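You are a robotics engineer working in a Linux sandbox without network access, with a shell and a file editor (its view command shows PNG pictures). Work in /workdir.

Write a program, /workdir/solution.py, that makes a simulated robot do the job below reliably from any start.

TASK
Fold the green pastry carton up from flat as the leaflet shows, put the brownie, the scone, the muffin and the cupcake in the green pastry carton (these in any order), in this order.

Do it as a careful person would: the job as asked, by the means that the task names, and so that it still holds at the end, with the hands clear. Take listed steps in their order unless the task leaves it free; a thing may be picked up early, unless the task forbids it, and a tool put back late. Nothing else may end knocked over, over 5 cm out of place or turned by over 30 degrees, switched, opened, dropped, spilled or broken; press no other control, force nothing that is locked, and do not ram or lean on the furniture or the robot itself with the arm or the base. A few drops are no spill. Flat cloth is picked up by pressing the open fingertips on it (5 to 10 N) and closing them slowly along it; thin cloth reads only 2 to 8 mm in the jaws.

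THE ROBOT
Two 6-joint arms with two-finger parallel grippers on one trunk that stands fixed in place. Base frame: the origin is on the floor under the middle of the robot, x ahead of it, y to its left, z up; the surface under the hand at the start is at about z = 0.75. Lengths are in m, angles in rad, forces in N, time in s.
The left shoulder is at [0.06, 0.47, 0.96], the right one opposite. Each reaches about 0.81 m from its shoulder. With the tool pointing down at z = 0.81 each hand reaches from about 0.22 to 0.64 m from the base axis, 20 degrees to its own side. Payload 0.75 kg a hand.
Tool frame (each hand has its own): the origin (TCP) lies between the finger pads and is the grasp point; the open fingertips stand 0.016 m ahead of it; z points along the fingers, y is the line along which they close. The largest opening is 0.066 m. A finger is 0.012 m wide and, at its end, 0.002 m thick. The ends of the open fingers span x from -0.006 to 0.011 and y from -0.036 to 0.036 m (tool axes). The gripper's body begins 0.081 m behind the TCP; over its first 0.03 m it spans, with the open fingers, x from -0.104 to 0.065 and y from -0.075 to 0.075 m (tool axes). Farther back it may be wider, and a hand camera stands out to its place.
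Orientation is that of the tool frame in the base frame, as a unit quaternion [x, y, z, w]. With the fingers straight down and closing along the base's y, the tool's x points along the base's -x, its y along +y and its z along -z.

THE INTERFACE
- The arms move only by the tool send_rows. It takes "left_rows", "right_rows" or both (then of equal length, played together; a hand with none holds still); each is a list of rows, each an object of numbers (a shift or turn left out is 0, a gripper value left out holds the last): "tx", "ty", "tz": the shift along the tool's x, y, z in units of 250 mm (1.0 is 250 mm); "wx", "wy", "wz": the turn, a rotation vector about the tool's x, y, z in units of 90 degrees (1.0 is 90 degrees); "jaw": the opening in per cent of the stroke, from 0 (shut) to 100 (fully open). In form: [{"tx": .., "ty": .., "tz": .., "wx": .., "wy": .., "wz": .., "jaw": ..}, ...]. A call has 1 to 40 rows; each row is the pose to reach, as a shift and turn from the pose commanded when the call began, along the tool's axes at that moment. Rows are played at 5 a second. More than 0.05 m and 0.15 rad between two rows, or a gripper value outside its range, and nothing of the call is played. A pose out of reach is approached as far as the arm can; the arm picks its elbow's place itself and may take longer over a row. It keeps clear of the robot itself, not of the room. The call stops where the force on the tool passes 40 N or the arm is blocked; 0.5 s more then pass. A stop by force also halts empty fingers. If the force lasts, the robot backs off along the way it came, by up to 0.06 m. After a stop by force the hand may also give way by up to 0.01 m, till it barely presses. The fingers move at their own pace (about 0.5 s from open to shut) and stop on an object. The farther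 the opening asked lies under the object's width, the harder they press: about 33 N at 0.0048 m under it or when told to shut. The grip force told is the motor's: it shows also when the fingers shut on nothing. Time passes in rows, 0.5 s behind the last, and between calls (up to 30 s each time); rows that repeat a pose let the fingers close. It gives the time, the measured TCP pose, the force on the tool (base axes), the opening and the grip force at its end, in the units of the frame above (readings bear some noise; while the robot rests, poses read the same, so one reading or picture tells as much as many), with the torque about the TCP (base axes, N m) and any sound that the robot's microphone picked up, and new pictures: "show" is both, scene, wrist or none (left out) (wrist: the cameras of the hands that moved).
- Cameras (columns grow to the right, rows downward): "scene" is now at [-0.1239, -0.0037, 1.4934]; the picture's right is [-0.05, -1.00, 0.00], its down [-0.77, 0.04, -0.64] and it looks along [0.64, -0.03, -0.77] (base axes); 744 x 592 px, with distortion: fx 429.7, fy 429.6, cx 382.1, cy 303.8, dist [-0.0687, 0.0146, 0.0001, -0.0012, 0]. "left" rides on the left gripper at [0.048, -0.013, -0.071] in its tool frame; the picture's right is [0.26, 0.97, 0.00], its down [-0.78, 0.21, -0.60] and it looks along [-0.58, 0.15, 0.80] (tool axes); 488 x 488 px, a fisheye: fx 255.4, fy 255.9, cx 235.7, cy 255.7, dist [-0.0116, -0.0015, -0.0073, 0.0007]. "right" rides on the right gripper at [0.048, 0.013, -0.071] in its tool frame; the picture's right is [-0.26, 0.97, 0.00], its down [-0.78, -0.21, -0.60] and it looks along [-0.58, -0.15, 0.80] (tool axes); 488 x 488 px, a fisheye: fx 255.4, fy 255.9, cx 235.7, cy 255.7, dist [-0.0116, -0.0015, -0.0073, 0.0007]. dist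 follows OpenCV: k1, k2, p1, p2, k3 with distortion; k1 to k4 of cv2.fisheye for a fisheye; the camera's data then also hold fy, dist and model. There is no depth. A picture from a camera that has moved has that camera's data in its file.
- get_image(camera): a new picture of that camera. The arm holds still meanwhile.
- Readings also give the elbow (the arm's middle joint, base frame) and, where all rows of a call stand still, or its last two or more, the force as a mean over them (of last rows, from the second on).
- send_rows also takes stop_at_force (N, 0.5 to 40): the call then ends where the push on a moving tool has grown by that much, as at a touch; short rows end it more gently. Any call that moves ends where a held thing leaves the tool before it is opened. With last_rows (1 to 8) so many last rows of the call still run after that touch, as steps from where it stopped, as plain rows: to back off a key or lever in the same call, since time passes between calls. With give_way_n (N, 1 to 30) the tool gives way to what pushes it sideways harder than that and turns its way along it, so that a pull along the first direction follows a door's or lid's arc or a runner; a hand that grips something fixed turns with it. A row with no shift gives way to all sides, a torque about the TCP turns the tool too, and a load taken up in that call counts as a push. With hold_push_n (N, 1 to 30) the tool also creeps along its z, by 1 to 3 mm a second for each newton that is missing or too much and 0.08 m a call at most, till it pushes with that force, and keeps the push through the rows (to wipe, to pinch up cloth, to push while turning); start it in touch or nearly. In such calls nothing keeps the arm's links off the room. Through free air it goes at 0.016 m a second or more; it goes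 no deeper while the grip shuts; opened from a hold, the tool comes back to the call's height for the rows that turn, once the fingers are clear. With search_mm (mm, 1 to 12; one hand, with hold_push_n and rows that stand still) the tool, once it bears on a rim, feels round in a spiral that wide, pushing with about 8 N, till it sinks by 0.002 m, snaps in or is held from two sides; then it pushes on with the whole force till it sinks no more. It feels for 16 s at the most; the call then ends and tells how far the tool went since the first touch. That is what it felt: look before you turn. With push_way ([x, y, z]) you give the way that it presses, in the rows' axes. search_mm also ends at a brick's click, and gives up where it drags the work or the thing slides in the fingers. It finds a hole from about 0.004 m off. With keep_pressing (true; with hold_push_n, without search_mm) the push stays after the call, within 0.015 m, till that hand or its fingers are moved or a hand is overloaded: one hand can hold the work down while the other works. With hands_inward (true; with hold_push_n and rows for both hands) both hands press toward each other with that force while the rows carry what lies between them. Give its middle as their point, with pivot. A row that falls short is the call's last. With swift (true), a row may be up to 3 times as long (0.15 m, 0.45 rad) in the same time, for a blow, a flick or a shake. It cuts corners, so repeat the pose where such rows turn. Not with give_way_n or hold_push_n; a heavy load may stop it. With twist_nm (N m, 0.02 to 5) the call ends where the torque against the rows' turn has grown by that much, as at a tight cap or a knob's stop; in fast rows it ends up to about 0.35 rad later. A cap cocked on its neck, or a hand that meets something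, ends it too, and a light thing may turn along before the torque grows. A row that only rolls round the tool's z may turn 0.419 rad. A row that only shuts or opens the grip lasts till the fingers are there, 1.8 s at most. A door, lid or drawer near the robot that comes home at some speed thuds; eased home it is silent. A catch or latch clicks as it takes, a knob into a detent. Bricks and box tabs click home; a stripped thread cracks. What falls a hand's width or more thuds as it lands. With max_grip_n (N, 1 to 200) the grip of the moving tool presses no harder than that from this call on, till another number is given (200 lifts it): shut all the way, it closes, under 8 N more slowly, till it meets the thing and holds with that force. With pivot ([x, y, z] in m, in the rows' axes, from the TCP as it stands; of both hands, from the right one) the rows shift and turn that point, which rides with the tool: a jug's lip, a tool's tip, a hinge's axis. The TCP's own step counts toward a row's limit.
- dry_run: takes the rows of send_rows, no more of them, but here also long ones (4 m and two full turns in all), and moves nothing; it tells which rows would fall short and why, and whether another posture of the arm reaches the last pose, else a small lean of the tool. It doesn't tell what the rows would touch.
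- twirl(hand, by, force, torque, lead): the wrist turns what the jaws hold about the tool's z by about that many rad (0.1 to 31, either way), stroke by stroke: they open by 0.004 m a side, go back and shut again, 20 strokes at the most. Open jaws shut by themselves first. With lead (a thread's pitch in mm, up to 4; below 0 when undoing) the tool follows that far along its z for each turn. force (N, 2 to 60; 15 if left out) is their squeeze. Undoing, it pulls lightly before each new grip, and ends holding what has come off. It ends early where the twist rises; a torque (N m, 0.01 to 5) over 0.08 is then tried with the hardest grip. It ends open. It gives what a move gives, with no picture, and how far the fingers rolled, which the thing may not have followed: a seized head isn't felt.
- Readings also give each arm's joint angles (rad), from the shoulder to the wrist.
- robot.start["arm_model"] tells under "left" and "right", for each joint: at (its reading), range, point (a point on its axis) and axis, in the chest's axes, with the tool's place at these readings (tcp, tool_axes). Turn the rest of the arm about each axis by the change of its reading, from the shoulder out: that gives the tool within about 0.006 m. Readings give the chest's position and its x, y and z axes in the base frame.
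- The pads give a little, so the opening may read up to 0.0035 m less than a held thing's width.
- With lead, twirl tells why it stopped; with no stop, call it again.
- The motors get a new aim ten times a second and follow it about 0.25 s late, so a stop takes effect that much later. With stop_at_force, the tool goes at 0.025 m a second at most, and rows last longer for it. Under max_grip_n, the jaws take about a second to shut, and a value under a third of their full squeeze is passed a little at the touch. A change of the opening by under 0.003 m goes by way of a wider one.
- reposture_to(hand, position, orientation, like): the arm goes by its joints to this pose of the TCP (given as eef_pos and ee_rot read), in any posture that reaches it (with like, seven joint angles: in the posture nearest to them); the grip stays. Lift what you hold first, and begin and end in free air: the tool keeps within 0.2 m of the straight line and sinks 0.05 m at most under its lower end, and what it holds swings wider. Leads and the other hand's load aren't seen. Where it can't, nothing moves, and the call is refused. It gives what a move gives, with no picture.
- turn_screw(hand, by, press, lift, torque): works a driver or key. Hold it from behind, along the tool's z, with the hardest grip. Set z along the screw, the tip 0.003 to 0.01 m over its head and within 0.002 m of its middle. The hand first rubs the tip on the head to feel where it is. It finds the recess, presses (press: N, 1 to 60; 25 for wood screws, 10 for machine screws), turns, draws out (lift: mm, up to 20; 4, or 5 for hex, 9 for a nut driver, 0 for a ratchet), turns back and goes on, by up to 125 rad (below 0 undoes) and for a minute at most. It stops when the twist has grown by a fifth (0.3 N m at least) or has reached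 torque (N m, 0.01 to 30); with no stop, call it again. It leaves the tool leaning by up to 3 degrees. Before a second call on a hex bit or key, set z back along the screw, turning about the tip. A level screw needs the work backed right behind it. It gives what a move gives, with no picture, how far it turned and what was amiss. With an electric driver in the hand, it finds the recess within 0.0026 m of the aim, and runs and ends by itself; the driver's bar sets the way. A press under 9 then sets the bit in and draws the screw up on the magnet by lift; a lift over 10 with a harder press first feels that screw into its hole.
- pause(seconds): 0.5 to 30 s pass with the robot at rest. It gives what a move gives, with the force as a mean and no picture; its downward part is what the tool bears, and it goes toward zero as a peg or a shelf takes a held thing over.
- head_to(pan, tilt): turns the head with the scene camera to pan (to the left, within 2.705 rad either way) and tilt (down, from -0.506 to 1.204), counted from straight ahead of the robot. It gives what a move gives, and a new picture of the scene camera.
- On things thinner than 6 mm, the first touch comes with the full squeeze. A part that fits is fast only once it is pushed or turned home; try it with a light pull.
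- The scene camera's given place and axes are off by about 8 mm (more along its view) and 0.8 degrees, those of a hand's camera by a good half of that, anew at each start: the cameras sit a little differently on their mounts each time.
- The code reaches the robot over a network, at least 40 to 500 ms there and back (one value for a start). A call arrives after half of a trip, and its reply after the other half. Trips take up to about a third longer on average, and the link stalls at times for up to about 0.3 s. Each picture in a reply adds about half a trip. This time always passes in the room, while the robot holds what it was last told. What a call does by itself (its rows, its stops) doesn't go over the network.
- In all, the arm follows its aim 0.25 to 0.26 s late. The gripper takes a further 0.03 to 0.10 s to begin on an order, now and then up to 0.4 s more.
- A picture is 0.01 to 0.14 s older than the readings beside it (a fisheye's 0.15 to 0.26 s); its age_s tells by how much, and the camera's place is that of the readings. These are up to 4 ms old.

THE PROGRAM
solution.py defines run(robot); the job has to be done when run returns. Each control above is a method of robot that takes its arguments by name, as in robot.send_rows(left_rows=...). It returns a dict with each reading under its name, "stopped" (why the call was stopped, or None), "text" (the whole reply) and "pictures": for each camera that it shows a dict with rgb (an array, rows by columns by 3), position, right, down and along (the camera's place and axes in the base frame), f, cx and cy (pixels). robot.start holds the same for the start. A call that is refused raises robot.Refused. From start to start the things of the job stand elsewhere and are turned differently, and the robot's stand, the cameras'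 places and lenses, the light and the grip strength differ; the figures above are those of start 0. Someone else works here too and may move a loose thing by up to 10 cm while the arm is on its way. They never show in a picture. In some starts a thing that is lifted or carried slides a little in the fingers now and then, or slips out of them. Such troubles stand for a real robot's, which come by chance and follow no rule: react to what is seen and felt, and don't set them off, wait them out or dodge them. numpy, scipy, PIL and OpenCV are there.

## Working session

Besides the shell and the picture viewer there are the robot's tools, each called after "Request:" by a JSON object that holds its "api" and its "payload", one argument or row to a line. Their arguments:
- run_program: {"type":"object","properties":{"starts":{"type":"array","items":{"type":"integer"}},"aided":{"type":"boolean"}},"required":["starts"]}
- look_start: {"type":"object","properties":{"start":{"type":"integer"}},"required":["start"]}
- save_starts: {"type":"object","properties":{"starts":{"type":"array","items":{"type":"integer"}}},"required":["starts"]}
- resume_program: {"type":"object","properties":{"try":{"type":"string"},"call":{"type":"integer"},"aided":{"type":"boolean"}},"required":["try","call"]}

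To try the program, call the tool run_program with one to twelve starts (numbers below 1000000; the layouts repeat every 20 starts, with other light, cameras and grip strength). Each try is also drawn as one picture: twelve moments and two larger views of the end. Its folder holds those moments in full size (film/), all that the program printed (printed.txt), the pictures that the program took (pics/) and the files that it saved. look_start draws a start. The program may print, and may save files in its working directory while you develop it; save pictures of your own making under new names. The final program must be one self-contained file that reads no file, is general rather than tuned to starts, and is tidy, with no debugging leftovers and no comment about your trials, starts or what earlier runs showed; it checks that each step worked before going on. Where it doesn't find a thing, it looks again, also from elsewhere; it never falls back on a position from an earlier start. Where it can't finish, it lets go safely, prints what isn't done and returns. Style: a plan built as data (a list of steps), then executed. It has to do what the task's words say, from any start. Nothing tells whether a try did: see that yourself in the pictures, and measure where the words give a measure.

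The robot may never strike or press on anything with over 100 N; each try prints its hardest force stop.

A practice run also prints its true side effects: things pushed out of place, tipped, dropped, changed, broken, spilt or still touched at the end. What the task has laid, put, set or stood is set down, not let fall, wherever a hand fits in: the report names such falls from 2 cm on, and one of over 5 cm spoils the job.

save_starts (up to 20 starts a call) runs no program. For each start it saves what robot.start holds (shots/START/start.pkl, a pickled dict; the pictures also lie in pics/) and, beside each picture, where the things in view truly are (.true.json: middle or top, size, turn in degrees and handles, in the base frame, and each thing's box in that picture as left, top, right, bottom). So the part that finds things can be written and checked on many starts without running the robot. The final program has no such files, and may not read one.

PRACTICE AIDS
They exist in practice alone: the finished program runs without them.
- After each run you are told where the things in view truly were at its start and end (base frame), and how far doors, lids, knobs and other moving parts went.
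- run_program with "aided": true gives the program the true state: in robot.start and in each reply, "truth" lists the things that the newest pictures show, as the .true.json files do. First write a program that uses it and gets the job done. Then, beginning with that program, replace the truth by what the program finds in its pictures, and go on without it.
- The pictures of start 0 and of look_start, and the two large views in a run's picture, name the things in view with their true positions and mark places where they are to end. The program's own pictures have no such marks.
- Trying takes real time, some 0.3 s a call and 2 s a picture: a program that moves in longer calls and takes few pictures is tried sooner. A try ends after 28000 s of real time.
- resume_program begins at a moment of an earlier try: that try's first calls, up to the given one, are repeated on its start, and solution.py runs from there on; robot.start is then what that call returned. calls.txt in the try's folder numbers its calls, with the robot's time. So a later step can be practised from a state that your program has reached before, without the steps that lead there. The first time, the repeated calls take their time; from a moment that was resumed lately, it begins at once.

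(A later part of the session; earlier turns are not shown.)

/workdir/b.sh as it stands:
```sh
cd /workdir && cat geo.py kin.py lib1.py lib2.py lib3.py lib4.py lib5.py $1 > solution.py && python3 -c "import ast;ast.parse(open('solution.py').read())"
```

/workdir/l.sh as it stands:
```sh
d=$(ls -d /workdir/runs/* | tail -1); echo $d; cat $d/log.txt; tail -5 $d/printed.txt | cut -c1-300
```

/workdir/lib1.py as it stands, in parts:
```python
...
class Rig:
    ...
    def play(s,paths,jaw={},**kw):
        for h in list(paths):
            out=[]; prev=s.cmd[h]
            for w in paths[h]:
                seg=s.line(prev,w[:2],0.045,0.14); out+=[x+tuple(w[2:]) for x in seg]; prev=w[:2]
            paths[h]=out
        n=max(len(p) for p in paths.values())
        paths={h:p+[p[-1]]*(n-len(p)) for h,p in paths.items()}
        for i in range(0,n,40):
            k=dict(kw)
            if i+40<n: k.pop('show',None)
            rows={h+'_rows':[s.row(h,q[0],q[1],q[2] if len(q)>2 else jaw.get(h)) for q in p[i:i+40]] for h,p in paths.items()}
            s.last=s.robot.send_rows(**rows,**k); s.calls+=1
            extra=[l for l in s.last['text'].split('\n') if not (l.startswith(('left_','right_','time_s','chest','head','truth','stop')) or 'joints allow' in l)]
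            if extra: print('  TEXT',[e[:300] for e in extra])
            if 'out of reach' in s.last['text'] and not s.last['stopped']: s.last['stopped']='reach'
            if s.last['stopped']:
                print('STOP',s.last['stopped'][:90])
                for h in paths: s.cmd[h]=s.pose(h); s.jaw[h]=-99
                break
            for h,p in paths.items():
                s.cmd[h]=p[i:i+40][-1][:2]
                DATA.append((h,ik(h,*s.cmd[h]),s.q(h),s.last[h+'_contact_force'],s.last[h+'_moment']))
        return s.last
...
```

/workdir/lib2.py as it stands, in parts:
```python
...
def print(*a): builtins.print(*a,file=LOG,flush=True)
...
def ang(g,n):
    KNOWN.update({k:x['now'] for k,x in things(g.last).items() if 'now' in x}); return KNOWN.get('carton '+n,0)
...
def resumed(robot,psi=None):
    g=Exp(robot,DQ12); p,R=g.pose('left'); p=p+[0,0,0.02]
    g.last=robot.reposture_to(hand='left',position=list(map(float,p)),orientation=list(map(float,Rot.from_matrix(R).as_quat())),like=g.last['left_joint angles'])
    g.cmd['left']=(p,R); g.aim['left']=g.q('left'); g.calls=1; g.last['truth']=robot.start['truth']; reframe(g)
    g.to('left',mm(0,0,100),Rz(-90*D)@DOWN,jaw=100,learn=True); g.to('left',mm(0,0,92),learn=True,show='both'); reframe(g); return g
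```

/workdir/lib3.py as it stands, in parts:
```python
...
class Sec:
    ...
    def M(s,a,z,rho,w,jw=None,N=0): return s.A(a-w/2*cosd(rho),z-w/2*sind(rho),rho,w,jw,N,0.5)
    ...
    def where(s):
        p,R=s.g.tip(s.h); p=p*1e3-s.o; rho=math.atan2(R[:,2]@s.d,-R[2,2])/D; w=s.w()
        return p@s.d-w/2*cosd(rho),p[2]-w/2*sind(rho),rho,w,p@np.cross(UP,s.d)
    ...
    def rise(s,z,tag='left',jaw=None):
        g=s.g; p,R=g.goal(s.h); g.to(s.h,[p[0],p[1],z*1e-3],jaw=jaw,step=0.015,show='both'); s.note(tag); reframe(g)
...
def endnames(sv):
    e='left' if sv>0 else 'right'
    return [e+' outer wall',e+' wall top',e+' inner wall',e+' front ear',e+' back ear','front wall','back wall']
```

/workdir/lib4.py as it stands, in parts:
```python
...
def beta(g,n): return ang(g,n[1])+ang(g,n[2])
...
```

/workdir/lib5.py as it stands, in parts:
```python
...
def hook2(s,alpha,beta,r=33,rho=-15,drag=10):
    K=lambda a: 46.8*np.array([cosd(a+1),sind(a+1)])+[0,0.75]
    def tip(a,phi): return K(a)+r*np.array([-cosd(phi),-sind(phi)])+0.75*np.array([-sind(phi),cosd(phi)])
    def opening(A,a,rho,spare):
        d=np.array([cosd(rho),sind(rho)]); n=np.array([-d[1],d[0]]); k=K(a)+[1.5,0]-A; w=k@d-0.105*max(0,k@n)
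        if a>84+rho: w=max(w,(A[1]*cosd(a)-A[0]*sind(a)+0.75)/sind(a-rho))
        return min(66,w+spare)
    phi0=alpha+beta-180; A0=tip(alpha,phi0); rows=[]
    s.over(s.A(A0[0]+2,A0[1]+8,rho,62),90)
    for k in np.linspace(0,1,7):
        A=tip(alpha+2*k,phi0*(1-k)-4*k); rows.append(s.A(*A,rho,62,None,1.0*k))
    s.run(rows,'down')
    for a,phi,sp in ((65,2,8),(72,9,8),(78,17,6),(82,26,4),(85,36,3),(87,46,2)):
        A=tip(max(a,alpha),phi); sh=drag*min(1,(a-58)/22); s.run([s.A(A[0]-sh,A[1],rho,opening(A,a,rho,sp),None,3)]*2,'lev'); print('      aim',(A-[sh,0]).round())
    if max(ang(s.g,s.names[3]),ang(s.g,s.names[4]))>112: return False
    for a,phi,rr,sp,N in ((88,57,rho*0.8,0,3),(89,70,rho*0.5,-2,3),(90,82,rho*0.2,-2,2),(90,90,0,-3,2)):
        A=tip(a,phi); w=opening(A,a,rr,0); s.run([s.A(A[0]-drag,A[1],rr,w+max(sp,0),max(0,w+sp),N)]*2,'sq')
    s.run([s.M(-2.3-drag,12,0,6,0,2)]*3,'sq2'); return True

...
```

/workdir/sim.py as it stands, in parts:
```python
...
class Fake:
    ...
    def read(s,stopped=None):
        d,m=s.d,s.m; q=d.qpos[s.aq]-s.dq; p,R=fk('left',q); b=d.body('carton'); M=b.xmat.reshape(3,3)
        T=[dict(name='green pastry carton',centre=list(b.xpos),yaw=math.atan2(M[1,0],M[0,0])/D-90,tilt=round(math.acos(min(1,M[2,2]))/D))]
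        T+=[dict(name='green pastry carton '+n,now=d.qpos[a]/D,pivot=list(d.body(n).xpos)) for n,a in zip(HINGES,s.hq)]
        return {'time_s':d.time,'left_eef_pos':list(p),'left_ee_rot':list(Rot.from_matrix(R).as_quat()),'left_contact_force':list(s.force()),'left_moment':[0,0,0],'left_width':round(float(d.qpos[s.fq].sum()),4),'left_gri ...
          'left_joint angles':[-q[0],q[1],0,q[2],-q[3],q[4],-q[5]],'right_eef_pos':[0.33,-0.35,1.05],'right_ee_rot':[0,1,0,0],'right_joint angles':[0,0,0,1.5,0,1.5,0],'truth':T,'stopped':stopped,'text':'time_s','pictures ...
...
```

Request:
{"api": "resume_program", "payload": {
  "try": "runs/034_start12",
  "call": 52,
  "aided": true
}}

```text
start 12: the program ran to its end; ended at 645 s after 240 calls; force stops 1, the hardest at 40 N; side effects: none; picture: runs/035_start12/film.png
truly, at the start (base frame, m): green pastry carton middle [0.384, 0.145, 0.751], turned -85.0 degrees; brownie middle [0.436, -0.225, 0.767], turned -79.0 degrees; green pastry carton inside top [0.388, 0.146, 0.752], turned -85.0 degrees; scone middle [0.347, -0.241, 0.77], turned -69.0 degrees; muffin middle [0.331, -0.153, 0.776], turned -64.0 degrees; cupcake middle [0.419, -0.136, 0.78], turned -74.0 degrees; green pastry carton front wall middle [0.303, 0.138, 0.751], turned to 0.0 degrees (shut 90.0, open 0.0); steel platter middle [0.383, -0.189, 0.755], turned -79.0 degrees; green pastry carton right front ear middle [0.316, 0.014, 0.751], turned to 0.0 degrees (shut 90.0, open 0.0); green pastry carton right outer wall middle [0.396, 0.024, 0.751], turned to 0.0 degrees (shut 90.0, open 0.0); green pastry carton right wall top middle [0.398, 0.001, 0.751], turned to 0.0 degrees (shut 90.0, open 0.0); green pastry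 carton back wall middle [0.466, 0.153, 0.751], turned to -0.0 degrees (shut 90.0, open 0.0); green pastry carton right inner wall middle [0.4, -0.022, 0.751], turned to 0.0 degrees (shut 90.0, open 0.0); green pastry carton right back ear middle [0.476, 0.029, 0.751], turned to 0.0 degrees (shut 90.0, open 0.0); green pastry carton left front ear middle [0.292, 0.262, 0.751], turned to 0.0 degrees (shut 90.0, open 0.0); green pastry carton left outer wall middle [0.373, 0.267, 0.751], turned to 0.0 degrees (shut 90.0, open 0.0)
truly, at the end (base frame, m): green pastry carton middle [0.356, 0.17, 0.751], turned -90.0 degrees; brownie middle [0.436, -0.225, 0.767], turned -79.0 degrees; green pastry carton inside top [0.36, 0.17, 0.752], turned -90.0 degrees; scone middle [0.347, -0.241, 0.77], turned -69.0 degrees; muffin middle [0.331, -0.153, 0.776], turned -64.0 degrees; cupcake middle [0.419, -0.136, 0.78], turned -74.0 degrees; green pastry carton left inner wall middle [0.357, 0.275, 0.798], turned to 77.2 degrees (shut 90.0, open 0.0); green pastry carton left wall top middle [0.357, 0.294, 0.789], turned to 27.1 degrees (shut 90.0, open 0.0); green pastry carton left outer wall middle [0.357, 0.282, 0.769], turned to 56.5 degrees (shut 90.0, open 0.0); green pastry carton left front ear middle [0.321, 0.269, 0.771], turned to 87.4 degrees (shut 90.0, open 0.0); green pastry carton left back ear middle [0.393, 0.27, 0.772], turned to 85.3 degrees (shut 90.0, open 0.0); green pastry carton front wall middle [0.295, 0.17, 0.772], turned to 88.2 degrees (shut 90.0, open 0.0); green pastry carton back wall middle [0.419, 0.17, 0.772], turned to 86.0 degrees (shut 90.0, open 0.0); green pastry carton right outer wall middle [0.356, 0.048, 0.751], turned to 0.6 degrees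 (shut 90.0, open 0.0); green pastry carton right front ear middle [0.286, 0.047, 0.77], turned to -18.3 degrees (shut 90.0, open 0.0); green pastry carton right back ear middle [0.423, 0.045, 0.77], turned to -10.5 degrees (shut 90.0, open 0.0)
truly, parts that move: green pastry carton front wall turns from 90 (shut) to 0 (open) degrees: 0 at the start, 0 to 155.8 on the way, 88.2 at the end; green pastry carton right front ear turns from 90 (shut) to 0 (open) degrees: 0 at the start, -52 to 1.1 on the way, -18.3 at the end; green pastry carton right outer wall turns from 90 (shut) to 0 (open) degrees: 0 at the start, -0.2 to 1.4 on the way, 0.6 at the end; green pastry carton right wall top turns from 90 (shut) to 0 (open) degrees: 0 at the start, 0 to 1 on the way, 0.3 at the end; green pastry carton back wall turns from 90 (shut) to 0 (open) degrees: -0 at the start, -0 to 151.4 on the way, 86 at the end; green pastry carton right inner wall turns from 90 (shut) to 0 (open) degrees: 0 at the start, 0 to 0 on the way, 0 at the end; green pastry carton right back ear turns from 90 (shut) to 0 (open) degrees: 0 at the start, -32.6 to 0.2 on the way, -10.5 at the end; green pastry carton left front ear turns from 90 (shut) to 0 (open) degrees: 0 at the start, -52 to 162.5 on the way, 87.4 at the end
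```

```bash
sh /workdir/l.sh | grep -v 'open  \|pinch'
```

```text
/workdir/runs/035_start12
wall back 41 156
  close  #7 [82/18/0] A -41,2 t0 r18 w55.8 g0 F6,-3,15 c0,0,1 y-0
  close  #8 [103/18/0] A -40,3 t1 r33 w46.8 g0 F5,-2,21 c0,0,2 y-0
  close  #9 [120/14/0] A -41,5 t0 r33 w35.7 g2 F7,-4,13 c0,0,3 y-0
  close  #10 [147/-20/0] A -40,2 t0 r33 w21.4 g5 F8,-3,18 c-1,-0,1 y1
  left   #12 [77/-2/0] A -42,48 t1 r15 w62.3 g0 F-2,1,-6 c-4,-0,1 y1
wall back 45 160
  close  #16 [102/-2/0] A -46,2 t1 r22 w48.0 g0 F5,-4,16 c0,0,1 y0
  close  #17 [136/-2/0] A -45,2 t0 r32 w31.9 g0 F5,-3,19 c0,0,1 y0
  close  #18 [150/-28/0] A -43,3 t2 r33 w21.1 g4 F6,-2,14 c-1,1,1 y0
  left   #20 [83/-7/0] A -46,46 t2 r15 w66.0 g0 F-2,1,-5 c-5,1,1 y0
wall back 45 160
  close  #24 [99/-7/0] A -43,1 t2 r16 w46.5 g0 F6,-3,16 c1,0,1 y0
  close  #25 [127/-7/0] A -44,2 t1 r32 w35.7 g0 F3,3,21 c1,0,1 y0
  close  #26 [151/-33/0] A -42,2 t1 r33 w21.4 g4 F5,-0,16 c1,0,1 y0
  left   #28 [86/-11/0] A -47,46 t3 r14 w66.0 g0 F-2,1,-6 c-3,-0,1 y0
ear end front
  roll   #34 [0/28/86] A -4,2 t-1 r24 w58.6 g4 F1,10,24 c1,2,1 y1
  roll   #35 [0/46/86] A -3,2 t-0 r40 w57.3 g4 F1,14,32 c1,2,1 y1
  left   #38 [-0/20/86] A -4,52 t1 r12 w65.7 g0 F-1,0,-5 c0,1,1 y1
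ear edge front
  roll   #43 [25/27/86] A -22,1 t-1 r20 w57.0 g4 F-8,1,25 c0,0,7 y0
  roll   #44 [49/30/92] A -22,1 t-2 r36 w49.6 g3 F-11,0,29 c0,0,9 y0
  left   #47 [22/18/86] A -21,51 t-1 r15 w63.2 g0 F1,1,-4 c2,-0,1 y0
wall front 23 127
  roll   #52 [39/18/86] A -21,1 t-1 r14 w58.3 g6 F-7,2,22 c0,0,1 y-0
  roll   #53 [56/18/86] A -21,1 t-1 r24 w54.6 g6 F-8,-0,23 c0,0,1 y-0
  roll   #54 [69/18/86] A -21,1 t-2 r32 w50.8 g6 F-13,4,28 c0,0,1 y-0
  left   #57 [31/18/86] A -21,51 t-0 r10 w66.0 g0 F-1,2,-6 c5,-1,1 y-0
wall front 26 133
  roll   #62 [51/18/86] A -24,1 t-1 r14 w56.4 g5 F-3,1,22 c0,0,1 y-0
  roll   #63 [72/18/86] A -25,1 t-1 r23 w49.3 g4 F-9,2,24 c0,0,1 y-0
  roll   #64 [89/18/86] A -25,1 t-2 r31 w42.2 g4 F-10,2,26 c0,0,1 y-0
  left   #67 [47/18/86] A -24,51 t-2 r9 w66.0 g0 F-0,1,-5 c1,1,1 y-0
wall front 33 146
  close  #71 [73/18/86] A -33,1 t-1 r19 w55.8 g0 F-8,3,22 c-1,0,1 y-0
  close  #72 [96/18/86] A -33,1 t-1 r31 w45.9 g0 F-11,2,24 c-1,0,1 y-0
  close  #73 [113/17/86] A -33,3 t-1 r31 w34.1 g0 F-15,4,29 c-1,0,3 y-0
  close  #74 [140/-4/86] A -32,1 t-2 r32 w20.8 g2 F-10,3,23 c1,-0,1 y-1
  left   #76 [73/4/86] A -31,48 t-0 r15 w62.3 g0 F-1,0,-6 c2,-0,1 y-1
wall front 45 160
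  close  #80 [100/5/86] A -44,1 t-0 r22 w49.9 g0 F-10,2,22 c-1,0,1 y-0
  close  #81 [128/0/86] A -44,1 t-1 r31 w36.3 g0 F-9,-1,26 c0,0,1 y-0
  close  #82 [152/-36/86] A -41,1 t-2 r33 w21.7 g5 F-10,1,20 c0,0,1 y-0
STOP stopped in row 2 (left hand): the force on the tool passed its limit at 40 N (the readings
  stopped #85 [83/-15/85] A -62,60 t-0 r32 w66.0 g0 F-1,1,-6 c32,-3,1 y-2
carry [-30.  -2.   0.] 2
  left   #92 [86] A -40,89 t0 r-5 w26.0 g0 F-1,1,-7 c-27,-3,1 y2
wall front 45 160
  close  #96 [105/-15/86] A -44,1 t1 r15 w45.0 g0 F-9,4,21 c-1,-0,1 y0
  close  #97 [136/-15/86] A -44,1 t0 r32 w32.5 g0 F-14,3,24 c-1,-0,1 y0
  close  #98 [156/-52/86] A -42,1 t0 r33 w20.5 g3 F-14,5,19 c-1,-0,1 y0
  left   #100 [88/-24/85] A -46,48 t1 r15 w66.0 g0 F-0,2,-6 c5,0,1 y0
ear 1
  land   #103 [1/-0/1/-24/-10/88/85] A 49,3 t-74 r6 w65.4 g0 F2,-3,18 c0,0,1 y0
  e1     #104 [1/-0/1/-24/74/88/81] A 65,1 t-46 r10 w50.2 g0 F-4,7,17 c0,0,1 y0
  e2     #105 [1/-0/1/-24/140/88/73] A 65,1 t-47 r9 w15.8 g0 F-0,3,23 c1,0,1 y0
  back   #106 [1/-0/1/-24/72/88/73] A 61,2 t-49 r10 w55.5 g0 F8,-6,-5 c3,-4,1 y0
  left   #107 [1/-0/1/-24/72/88/73] A 62,51 t-48 r10 w55.5 g0 F0,-0,-5 c3,-4,1 y0
ear -1
  land   #110 [1/-0/1/-24/72/88/73] A 49,3 t73 r6 w63.5 g0 F-1,-1,18 c0,0,1 y-0
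  e1     #111 [0/-0/1/77/72/79/73] A 61,1 t45 r9 w51.5 g0 F-1,0,18 c-4,0,1 y-2
  e2     #112 [0/-0/1/148/72/72/73] A 61,2 t43 r10 w19.8 g8 F0,8,19 c5,6,1 y4
  back   #113 [0/-0/1/79/72/72/73] A 64,2 t46 r10 w56.1 g0 F4,-6,-5 c3,5,1 y4
  left   #114 [0/-0/1/79/72/72/73] A 64,52 t46 r10 w56.1 g0 F-2,-0,-6 c3,4,1 y4
inner 19
  roll   #119 [-0/15/20/104/72/79/73] A -20,1 t-1 r22 w57.3 g3 F-0,9,20 c1,1,1 y0
  roll   #120 [-0/8/47/118/72/87/73] A -21,1 t0 r34 w53.9 g3 F0,10,25 c1,-0,1 y0
  left   #123 [-0/2/21/79/72/86/73] A -20,48 t1 r14 w65.7 g0 F0,-0,-6 c1,-2,1 y0
inner 22
  roll   #128 [-0/6/39/96/72/86/73] A -23,1 t0 r16 w56.7 g6 F-1,5,19 c0,0,1 y0
  roll   #129 [-0/6/58/108/72/90/73] A -23,1 t1 r27 w51.8 g3 F-2,7,22 c0,0,1 y0
STOP stopped in row 3 (left hand): the held thing left the tool; the commanded pose is now the 
  stopped #132 [-0/2/28/79/72/88/73] A -29,63 t1 r16 w66.0 g0 F-1,1,-5 c-1,-11,1 y0
carry [-14.  15.   0.] -4
  left   #139 [73] A -21,88 t10 r-18 w26.0 g0 F-2,1,-6 c-12,15,1 y-4
inner 25
  roll   #144 [-0/6/54/96/72/88/73] A -24,1 t-0 r16 w50.2 g4 F-4,6,20 c0,0,1 y0
STOP stopped in row 3 (left hand): the held thing left the tool; the commanded pose is now the 
  stopped #147 [1/3/37/79/72/88/73] A -34,59 t1 r26 w66.0 g0 F-2,2,-6 c0,-16,1 y0
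inner 29
  close  #151 [-0/3/49/96/72/88/73] A -27,1 t0 r12 w56.7 g2 F-3,6,18 c0,2,1 y0
  close  #152 [-0/8/65/97/72/89/73] A -23,1 t1 r17 w44.0 g0 F-4,8,20 c0,2,1 y0
  close  #153 [-0/12/82/96/72/88/73] A -23,1 t1 r16 w29.1 g0 F-3,10,19 c0,2,1 y0
  close  #154 [-0/12/131/96/74/88/73] A -23,1 t1 r17 w18.0 g4 F-4,12,22 c0,2,1 y0
  left   #156 [-0/6/70/79/72/88/73] A -27,49 t0 r15 w58.3 g0 F-1,1,-5 c1,-6,1 y0
carry [-3. 22.  0.] 0
  left   #163 [73] A -9,88 t24 r-18 w26.0 g0 F-0,0,-6 c-4,21,1 y-0
outer 14
  roll   #168 [25/10/82/79/72/87/73] A -6,2 t0 r20 w51.5 g5 F-3,8,21 c1,0,1 y0
  roll   #169 [39/12/89/81/72/85/73] A -8,2 t1 r33 w50.2 g6 F-2,11,25 c2,-1,1 y1
  roll   #170 [40/12/89/81/72/85/73] A -8,2 t1 r34 w50.2 g6 F-2,9,23 c2,-1,1 y1
  left   #173 [16/6/70/79/72/85/73] A -6,71 t0 r15 w60.1 g0 F-1,0,-6 c2,-2,1 y1
outer 15
  roll   #178 [30/7/72/79/72/85/73] A -15,1 t-0 r14 w59.8 g6 F-2,5,17 c0,1,1 y0
  roll   #179 [44/8/73/81/72/84/73] A -16,2 t-0 r24 w57.3 g6 F-2,7,20 c0,1,1 y0
  roll   #180 [56/6/72/83/77/82/73] A -15,1 t1 r32 w54.6 g6 F-2,10,24 c0,1,1 y0
  left   #183 [23/5/71/79/72/82/73] A -15,71 t1 r12 w66.0 g0 F-1,0,-6 c1,-2,1 y0
outer 17
  roll   #188 [38/5/71/79/72/82/73] A -16,1 t0 r14 w57.0 g7 F-3,6,21 c0,1,1 y0
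  roll   #189 [62/6/70/84/79/81/73] A -16,1 t1 r24 w49.9 g0 F-1,5,18 c0,1,1 y0
  roll   #190 [82/5/70/88/87/81/73] A -17,1 t1 r32 w41.2 g0 F-1,7,22 c0,1,1 y0
  close  #191 [93/12/69/110/100/81/73] A -16,1 t2 r32 w32.2 g0 F-4,13,26 c0,1,1 y0
STOP stopped in row 3 (left hand): the held thing left the tool; the commanded pose is now the 
  stopped #194 [48/4/63/79/73/79/73] A -27,52 t-0 r33 w65.4 g0 F1,0,-5 c8,-21,1 y2
carry [-9. 27.  0.] -3
  left   #201 [73] A -16,89 t24 r-17 w26.0 g0 F-2,-0,-6 c-9,28,1 y-3
outer 29
  close  #205 [68/4/63/84/82/79/73] A -30,1 t0 r17 w55.8 g0 F-2,4,16 c0,0,1 y0
  close  #206 [89/4/63/89/89/79/73] A -31,2 t1 r32 w48.7 g0 F2,3,22 c0,0,1 y0
  close  #207 [110/7/62/162/141/77/71] A -30,2 t1 r32 w31.9 g0 F-2,9,21 c0,0,1 y0
  left   #209 [57/6/62/87/77/79/71] A -27,76 t2 r4 w65.7 g0 F-2,-0,-6 c0,0,1 y0
  up     #214 [54/6/62/87/86/79/87] A -20,1 t-1 r6 w23.6 g0 F8,-5,8 c1,0,1 y0
  left   #216 [54/6/62/87/85/79/86] A -24,84 t1 r6 w43.4 g0 F-2,1,-6 c-2,-0,1 y0
  up     #220 [54/6/62/88/85/90/86] A -19,1 t2 r6 w23.2 g0 F-7,4,15 c-1,-0,1 y0
  left   #222 [54/6/62/87/85/88/86] A -21,84 t-1 r6 w38.4 g0 F-0,2,-6 c1,0,1 y0
hook
  down   #225 [57/10/108/87/86/88/86] A -8,43 t0 r-15 w61.7 g0 F-6,4,5 c0,0,1 y-1
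  lev    #226 [68/10/108/88/107/88/88] A -16,41 t-0 r-15 w40.6 g0 F-6,4,2 c-0,1,1 y-1
      aim [-17.  43.]
  lev    #227 [79/10/106/89/88/88/87] A -24,38 t1 r-14 w40.6 g0 F-6,4,3 c-0,1,1 y-1
      aim [-25.  41.]
  lev    #228 [84/10/107/89/89/88/87] A -30,35 t0 r-14 w36.6 g0 F-6,5,2 c-0,1,1 y-1
      aim [-32.  38.]
  lev    #229 [88/10/110/89/89/88/87] A -33,31 t-0 r-15 w33.8 g1 F-6,5,4 c0,-1,1 y-1
      aim [-34.  33.]
  lev    #230 [89/11/114/90/89/88/87] A -34,27 t-0 r-15 w33.8 g1 F-7,4,5 c1,-2,1 y-1
      aim [-34.  29.]
  lev    #231 [88/11/129/89/89/88/87] A -34,23 t-2 r-15 w26.7 g0 F-1,1,4 c1,-11,1 y-1
      aim [-32.  24.]
  sq     #232 [90/13/140/90/90/88/87] A -27,19 t1 r-12 w17.4 g0 F-6,4,2 c0,-9,1 y-1
STOP stopped in row 2 (left hand): the held thing left the tool; the commanded pose is now the 
  sq     #234 [91/36/132/90/90/88/87] A -20,17 t0 r-7 w11.2 g2 F-3,2,-3 c0,-8,2 y0
  sq     #235 [91/50/127/90/90/88/87] A -14,17 t-3 r-2 w6.5 g6 F-6,5,3 c3,-7,6 y0
  sq     #236 [91/52/127/90/90/88/87] A -12,17 t-2 r0 w5.3 g21 F-6,6,3 c2,-6,3 y0
  sq2    #237 [91/53/126/90/90/88/87] A -13,15 t-3 r1 w5.3 g22 F-7,7,5 c4,-7,1 y0
  press  #238 [91/53/126/90/90/88/87] A -13,14 t-4 r0 w5.3 g21 F3,-5,10 c4,-7,1 y0
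  let    #239 [90/39/123/90/90/88/87] A -16,17 t-4 r1 w14.3 g2 F4,-4,-6 c3,-2,1 y0
  left   #240 [56/27/77/87/85/88/86] A -15,88 t-4 r0 w16.1 g0 F-2,-0,-6 c3,9,1 y0
calls 240
```

```bash
cd /workdir
python3 - <<'E'
s=open('/workdir/lib1.py').read().replace("s.last['stopped'][:90]","s.last['stopped'][:200]"); open('/workdir/lib1.py','w').write(s)
s=open('/workdir/lib5.py').read()
s=s.replace("""    s.run([s.M(-2.3-drag,12,0,6,0,2)]*3,'sq2'); return True""","""    return True""")
open('/workdir/lib5.py','w').write(s)
E
cat > e7.py <<'E'
def run(robot):
    g=resumed(robot); n=endnames(1); s=Sec(g,(0,100.8),90,n)
    hook2(s,ang(g,n[0]),beta(g,n)); a,z,rho,w,t=s.where(); x=a+w/2
    def at(z,rho=0,jw=0,N=0): return s.M(x,z,rho,5.3,jw,N)
    for G in (7,11,15):
        s.run([at(16,0,11)]*3+[at(22,0,11),at(28,0,11),at(28,0,11)],'up',max_grip_n=200); print('G',G)
        s.run([at(28)]*7,'grip',max_grip_n=G)
        for z,N in ((27,G),(25,G*1.4),(22,G*1.6),(19,G*1.6)):
            s.run([at(z,0,0,N)]*2,'push')
        s.run([at(19,0,0,3)]*2,'ease')
    s.run([at(19)]*4,'grip',max_grip_n=200)
    for r in (-5,-10,-15,0): s.run([at(19,r,0,6)]*2,'roll')
    s.run([at(19,0,10)]*3,'let'); s.run([at(19,0,20)]*3,'let'); s.rise(85)
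    print('calls',g.calls)
E
sh b.sh e7.py
```

```text
(no output)
```

Request:
{"api": "resume_program", "payload": {
  "try": "runs/035_start12",
  "call": 274,
  "aided": true
}}

```text
start 12: the program ran to its end; ended at 690 s after 45 calls; force stops 1, the hardest at 40 N; side effects: none; picture: runs/036_start12/film.png
truly, at the start (base frame, m): green pastry carton middle [0.384, 0.145, 0.751], turned -85.0 degrees; brownie middle [0.436, -0.225, 0.767], turned -79.0 degrees; green pastry carton inside top [0.388, 0.146, 0.752], turned -85.0 degrees; scone middle [0.347, -0.241, 0.77], turned -69.0 degrees; muffin middle [0.331, -0.153, 0.776], turned -64.0 degrees; cupcake middle [0.419, -0.136, 0.78], turned -74.0 degrees; green pastry carton front wall middle [0.303, 0.138, 0.751], turned to 0.0 degrees (shut 90.0, open 0.0); steel platter middle [0.383, -0.189, 0.755], turned -79.0 degrees; green pastry carton right front ear middle [0.316, 0.014, 0.751], turned to 0.0 degrees (shut 90.0, open 0.0); green pastry carton right outer wall middle [0.396, 0.024, 0.751], turned to 0.0 degrees (shut 90.0, open 0.0); green pastry carton right wall top middle [0.398, 0.001, 0.751], turned to 0.0 degrees (shut 90.0, open 0.0); green pastry carton back wall middle [0.466, 0.153, 0.751], turned to -0.0 degrees (shut 90.0, open 0.0); green pastry carton right inner wall middle [0.4, -0.022, 0.751], turned to 0.0 degrees (shut 90.0, open 0.0); green pastry carton right back ear middle [0.476, 0.029, 0.751], turned to 0.0 degrees (shut 90.0, open 0.0); green pastry carton left front ear middle [0.292, 0.262, 0.751], turned to 0.0 degrees (shut 90.0, open 0.0); green pastry carton left outer wall middle [0.373, 0.267, 0.751], turned to 0.0 degrees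 (shut 90.0, open 0.0)
truly, at the end (base frame, m): green pastry carton middle [0.351, 0.167, 0.751], turned -91.0 degrees; brownie middle [0.436, -0.225, 0.767], turned -79.0 degrees; green pastry carton inside top [0.355, 0.167, 0.752], turned -91.0 degrees; scone middle [0.347, -0.241, 0.77], turned -69.0 degrees; muffin middle [0.331, -0.153, 0.776], turned -64.0 degrees; cupcake middle [0.419, -0.136, 0.78], turned -74.0 degrees; green pastry carton left inner wall middle [0.352, 0.271, 0.797], turned to 77.2 degrees (shut 90.0, open 0.0); green pastry carton left wall top middle [0.352, 0.291, 0.789], turned to 29.6 degrees (shut 90.0, open 0.0); green pastry carton left outer wall middle [0.352, 0.279, 0.769], turned to 56.6 degrees (shut 90.0, open 0.0); green pastry carton left front ear middle [0.317, 0.267, 0.771], turned to 87.4 degrees (shut 90.0, open 0.0); green pastry carton front wall middle [0.289, 0.168, 0.772], turned to 88.3 degrees (shut 90.0, open 0.0); green pastry carton back wall middle [0.413, 0.166, 0.772], turned to 86.0 degrees (shut 90.0, open 0.0); green pastry carton right outer wall middle [0.35, 0.045, 0.751], turned to 0.8 degrees (shut 90.0, open 0.0); green pastry carton right front ear middle [0.28, 0.044, 0.77], turned to -18.4 degrees (shut 90.0, open 0.0); green pastry carton right back ear middle [0.417, 0.042, 0.77], turned to -10.5 degrees (shut 90.0, open 0.0); green pastry carton right wall top middle [0.349, 0.022, 0.752], turned to 0.3 degrees (shut 90.0, open 0.0)
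truly, parts that move: green pastry carton front wall turns from 90 (shut) to 0 (open) degrees: 0 at the start, 0 to 155.8 on the way, 88.3 at the end; green pastry carton right front ear turns from 90 (shut) to 0 (open) degrees: 0 at the start, -52 to 1.1 on the way, -18.4 at the end; green pastry carton right outer wall turns from 90 (shut) to 0 (open) degrees: 0 at the start, -0.2 to 1.4 on the way, 0.8 at the end; green pastry carton right wall top turns from 90 (shut) to 0 (open) degrees: 0 at the start, 0 to 1 on the way, 0.3 at the end; green pastry carton back wall turns from 90 (shut) to 0 (open) degrees: -0 at the start, -0 to 151.4 on the way, 86 at the end; green pastry carton right inner wall turns from 90 (shut) to 0 (open) degrees: 0 at the start, 0 to 0 on the way, 0 at the end; green pastry carton right back ear turns from 90 (shut) to 0 (open) degrees: 0 at the start, -32.6 to 0 on the way, -10.5 at the end; green pastry carton left front ear turns from 90 (shut) to 0 (open) degrees: 0 at the start, -52 to 162.5 on the way, 87.4 at the end
```

```bash
sh /workdir/l.sh | grep -v 'aim'
```

```text
/workdir/runs/036_start12
  down   #6 [56/10/108/87/85/88/86] A -7,43 t1 r-15 w61.7 g1 F-5,3,4 c-1,-0,1 y0
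  lev    #7 [64/10/108/88/86/88/86] A -15,42 t2 r-15 w40.6 g0 F-7,5,3 c-1,-1,1 y0
  lev    #8 [75/10/108/88/88/88/86] A -22,39 t3 r-15 w40.6 g0 F-6,4,3 c-1,-2,1 y0
  lev    #9 [82/10/108/89/89/88/86] A -29,36 t2 r-15 w36.6 g0 F-6,5,3 c-1,-1,1 y0
  lev    #10 [85/11/112/89/89/88/86] A -31,32 t2 r-14 w33.5 g0 F-5,5,2 c-1,-1,1 y0
  lev    #11 [85/11/116/89/89/88/86] A -33,27 t1 r-14 w33.8 g1 F-6,6,4 c-1,-2,1 y0
  lev    #12 [87/12/128/89/89/88/86] A -30,23 t1 r-15 w24.8 g2 F-2,1,4 c-1,-6,1 y-1
  sq     #13 [90/15/135/90/90/88/86] A -26,18 t3 r-11 w19.8 g0 F-6,5,4 c-2,-7,1 y-1
  sq     #14 [91/30/135/90/90/88/86] A -19,16 t2 r-7 w11.8 g5 F-7,5,5 c-1,-7,1 y0
  sq     #15 [91/49/129/90/90/88/86] A -13,14 t2 r-2 w5.9 g12 F-6,5,3 c-2,-8,6 y0
  sq     #16 [91/52/127/90/90/88/86] A -12,14 t2 r0 w5.3 g21 F-7,5,4 c-2,-7,2 y0
  up     #17 [90/39/130/90/90/88/86] A -16,28 t2 r0 w10.9 g0 F0,0,-5 c-2,-4,8 y-1
G 7
  grip   #18 [91/50/127/90/90/88/86] A -14,29 t0 r0 w6.5 g5 F-1,1,0 c-1,-6,12 y-1
  push   #19 [91/53/126/90/90/88/86] A -13,25 t2 r0 w5.6 g7 F-2,0,2 c-2,-7,11 y-1
  push   #20 [91/54/126/90/90/88/86] A -13,21 t2 r0 w5.6 g7 F1,-2,4 c-3,-6,5 y-1
  push   #21 [91/54/125/90/90/88/86] A -12,17 t4 r0 w5.6 g8 F1,-2,4 c-4,-5,1 y-1
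  push   #22 [91/54/125/90/90/88/86] A -11,16 t4 r0 w5.6 g7 F-1,0,9 c-4,-5,1 y-1
  ease   #23 [91/55/125/90/90/88/86] A -10,16 t4 r1 w5.6 g7 F-5,4,2 c-5,-5,1 y-1
  up     #24 [90/43/125/90/90/88/86] A -15,27 t1 r0 w11.2 g1 F-2,1,-6 c-2,-3,8 y-1
G 11
  grip   #25 [91/54/126/90/90/88/86] A -13,28 t-0 r0 w5.6 g11 F2,-1,0 c0,-8,14 y-1
  push   #26 [91/54/126/90/90/88/86] A -11,23 t3 r0 w5.6 g11 F1,-1,3 c-3,-6,9 y-1
  push   #27 [91/54/126/90/90/88/86] A -10,18 t5 r1 w5.6 g11 F1,-2,4 c-6,-4,2 y-1
  push   #28 [91/54/125/90/90/88/86] A -10,16 t6 r1 w5.6 g11 F0,-2,11 c-6,-4,1 y-1
  push   #29 [91/55/125/90/90/88/86] A -10,16 t5 r1 w5.6 g11 F0,-0,17 c-6,-4,1 y-1
  ease   #30 [91/55/124/90/90/88/86] A -10,16 t5 r1 w5.6 g11 F-4,3,3 c-6,-4,1 y-1
  up     #31 [91/43/129/90/90/88/86] A -14,28 t1 r0 w9.0 g2 F-2,-0,-5 c-2,-5,7 y-1
G 15
  grip   #32 [91/53/126/90/90/88/86] A -13,28 t0 r0 w5.3 g12 F0,-0,-0 c0,-7,14 y-1
  push   #33 [91/53/126/90/90/88/86] A -10,21 t5 r1 w5.3 g13 F1,-1,3 c-6,-4,5 y0
  push   #34 [91/54/126/90/90/88/86] A -9,17 t6 r1 w5.3 g13 F-0,1,10 c-7,-3,1 y-1
  push   #35 [91/55/125/90/90/88/86] A -9,16 t6 r1 w5.6 g13 F0,-0,18 c-7,-3,1 y-1
  push   #36 [91/55/124/90/90/88/86] A -9,13 t7 r1 w5.9 g14 F0,1,21 c-7,-3,1 y-1
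  ease   #37 [91/55/124/90/90/88/86] A -9,13 t7 r1 w5.6 g13 F-1,0,0 c-7,-3,1 y-1
  grip   #38 [91/55/124/90/90/88/86] A -9,13 t6 r1 w5.3 g21 F-2,2,-0 c-7,-4,1 y-1
  roll   #39 [91/55/125/90/90/88/86] A -10,14 t3 r-4 w5.3 g21 F7,-7,0 c-4,-5,9 y-1
  roll   #40 [91/54/125/90/90/88/86] A -9,14 t3 r-9 w5.3 g21 F8,-5,0 c-4,-4,17 y-1
  roll   #41 [91/54/125/90/90/88/86] A -10,14 t3 r-14 w5.3 g22 F7,-4,-0 c-5,-5,26 y-1
  roll   #42 [91/54/125/90/90/88/86] A -10,16 t5 r1 w5.3 g21 F-6,6,3 c-6,-4,3 y-1
  let    #43 [90/45/128/90/90/88/86] A -13,16 t2 r0 w9.0 g2 F-4,4,0 c-4,-4,1 y-1
  let    #44 [88/38/115/89/89/88/86] A -18,16 t2 r1 w20.1 g0 F0,0,-0 c-3,1,1 y-1
  left   #45 [57/30/77/87/?/88/86] A -19,85 t1 r0 w19.8 g0 F-1,1,-5 c-2,6,1 y-1
calls 45
```

```bash
cd /workdir; ls; wc -l *.py
```

```text
b.sh
e1.py
e2.py
e3.py
e4.py
e5.py
e6.py
e7.py
fit12.pkl
geo.py
kin.py
l.sh
lib0.py
lib1.py
lib2.py
lib3.py
lib4.py
lib5.py
loc.py
mont.py
p.py
pics
runs
s1.py
s2.py
shots
sim.py
solution.py
start0
t1.py
t10.py
t11.py
t12.py
t13.py
t14.py
t2.py
t3.py
t4.py
t5.py
t6.py
t7.py
t8.py
t9.py
v
vis0.py
    20 e1.py
    20 e2.py
    16 e3.py
     8 e4.py
     6 e5.py
    14 e6.py
    14 e7.py
    35 geo.py
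    28 kin.py
    47 lib0.py
    58 lib1.py
    87 lib2.py
   145 lib3.py
    93 lib4.py
   145 lib5.py
    15 loc.py
    16 mont.py
    11 p.py
     5 s1.py
     7 s2.py
   124 sim.py
   605 solution.py
    12 t1.py
    13 t10.py
    35 t11.py
     3 t12.py
    19 t13.py
    10 t14.py
    13 t2.py
    14 t3.py
    16 t4.py
    33 t5.py
     9 t6.py
    14 t7.py
    24 t8.py
    13 t9.py
    52 vis0.py
  1799 total
```

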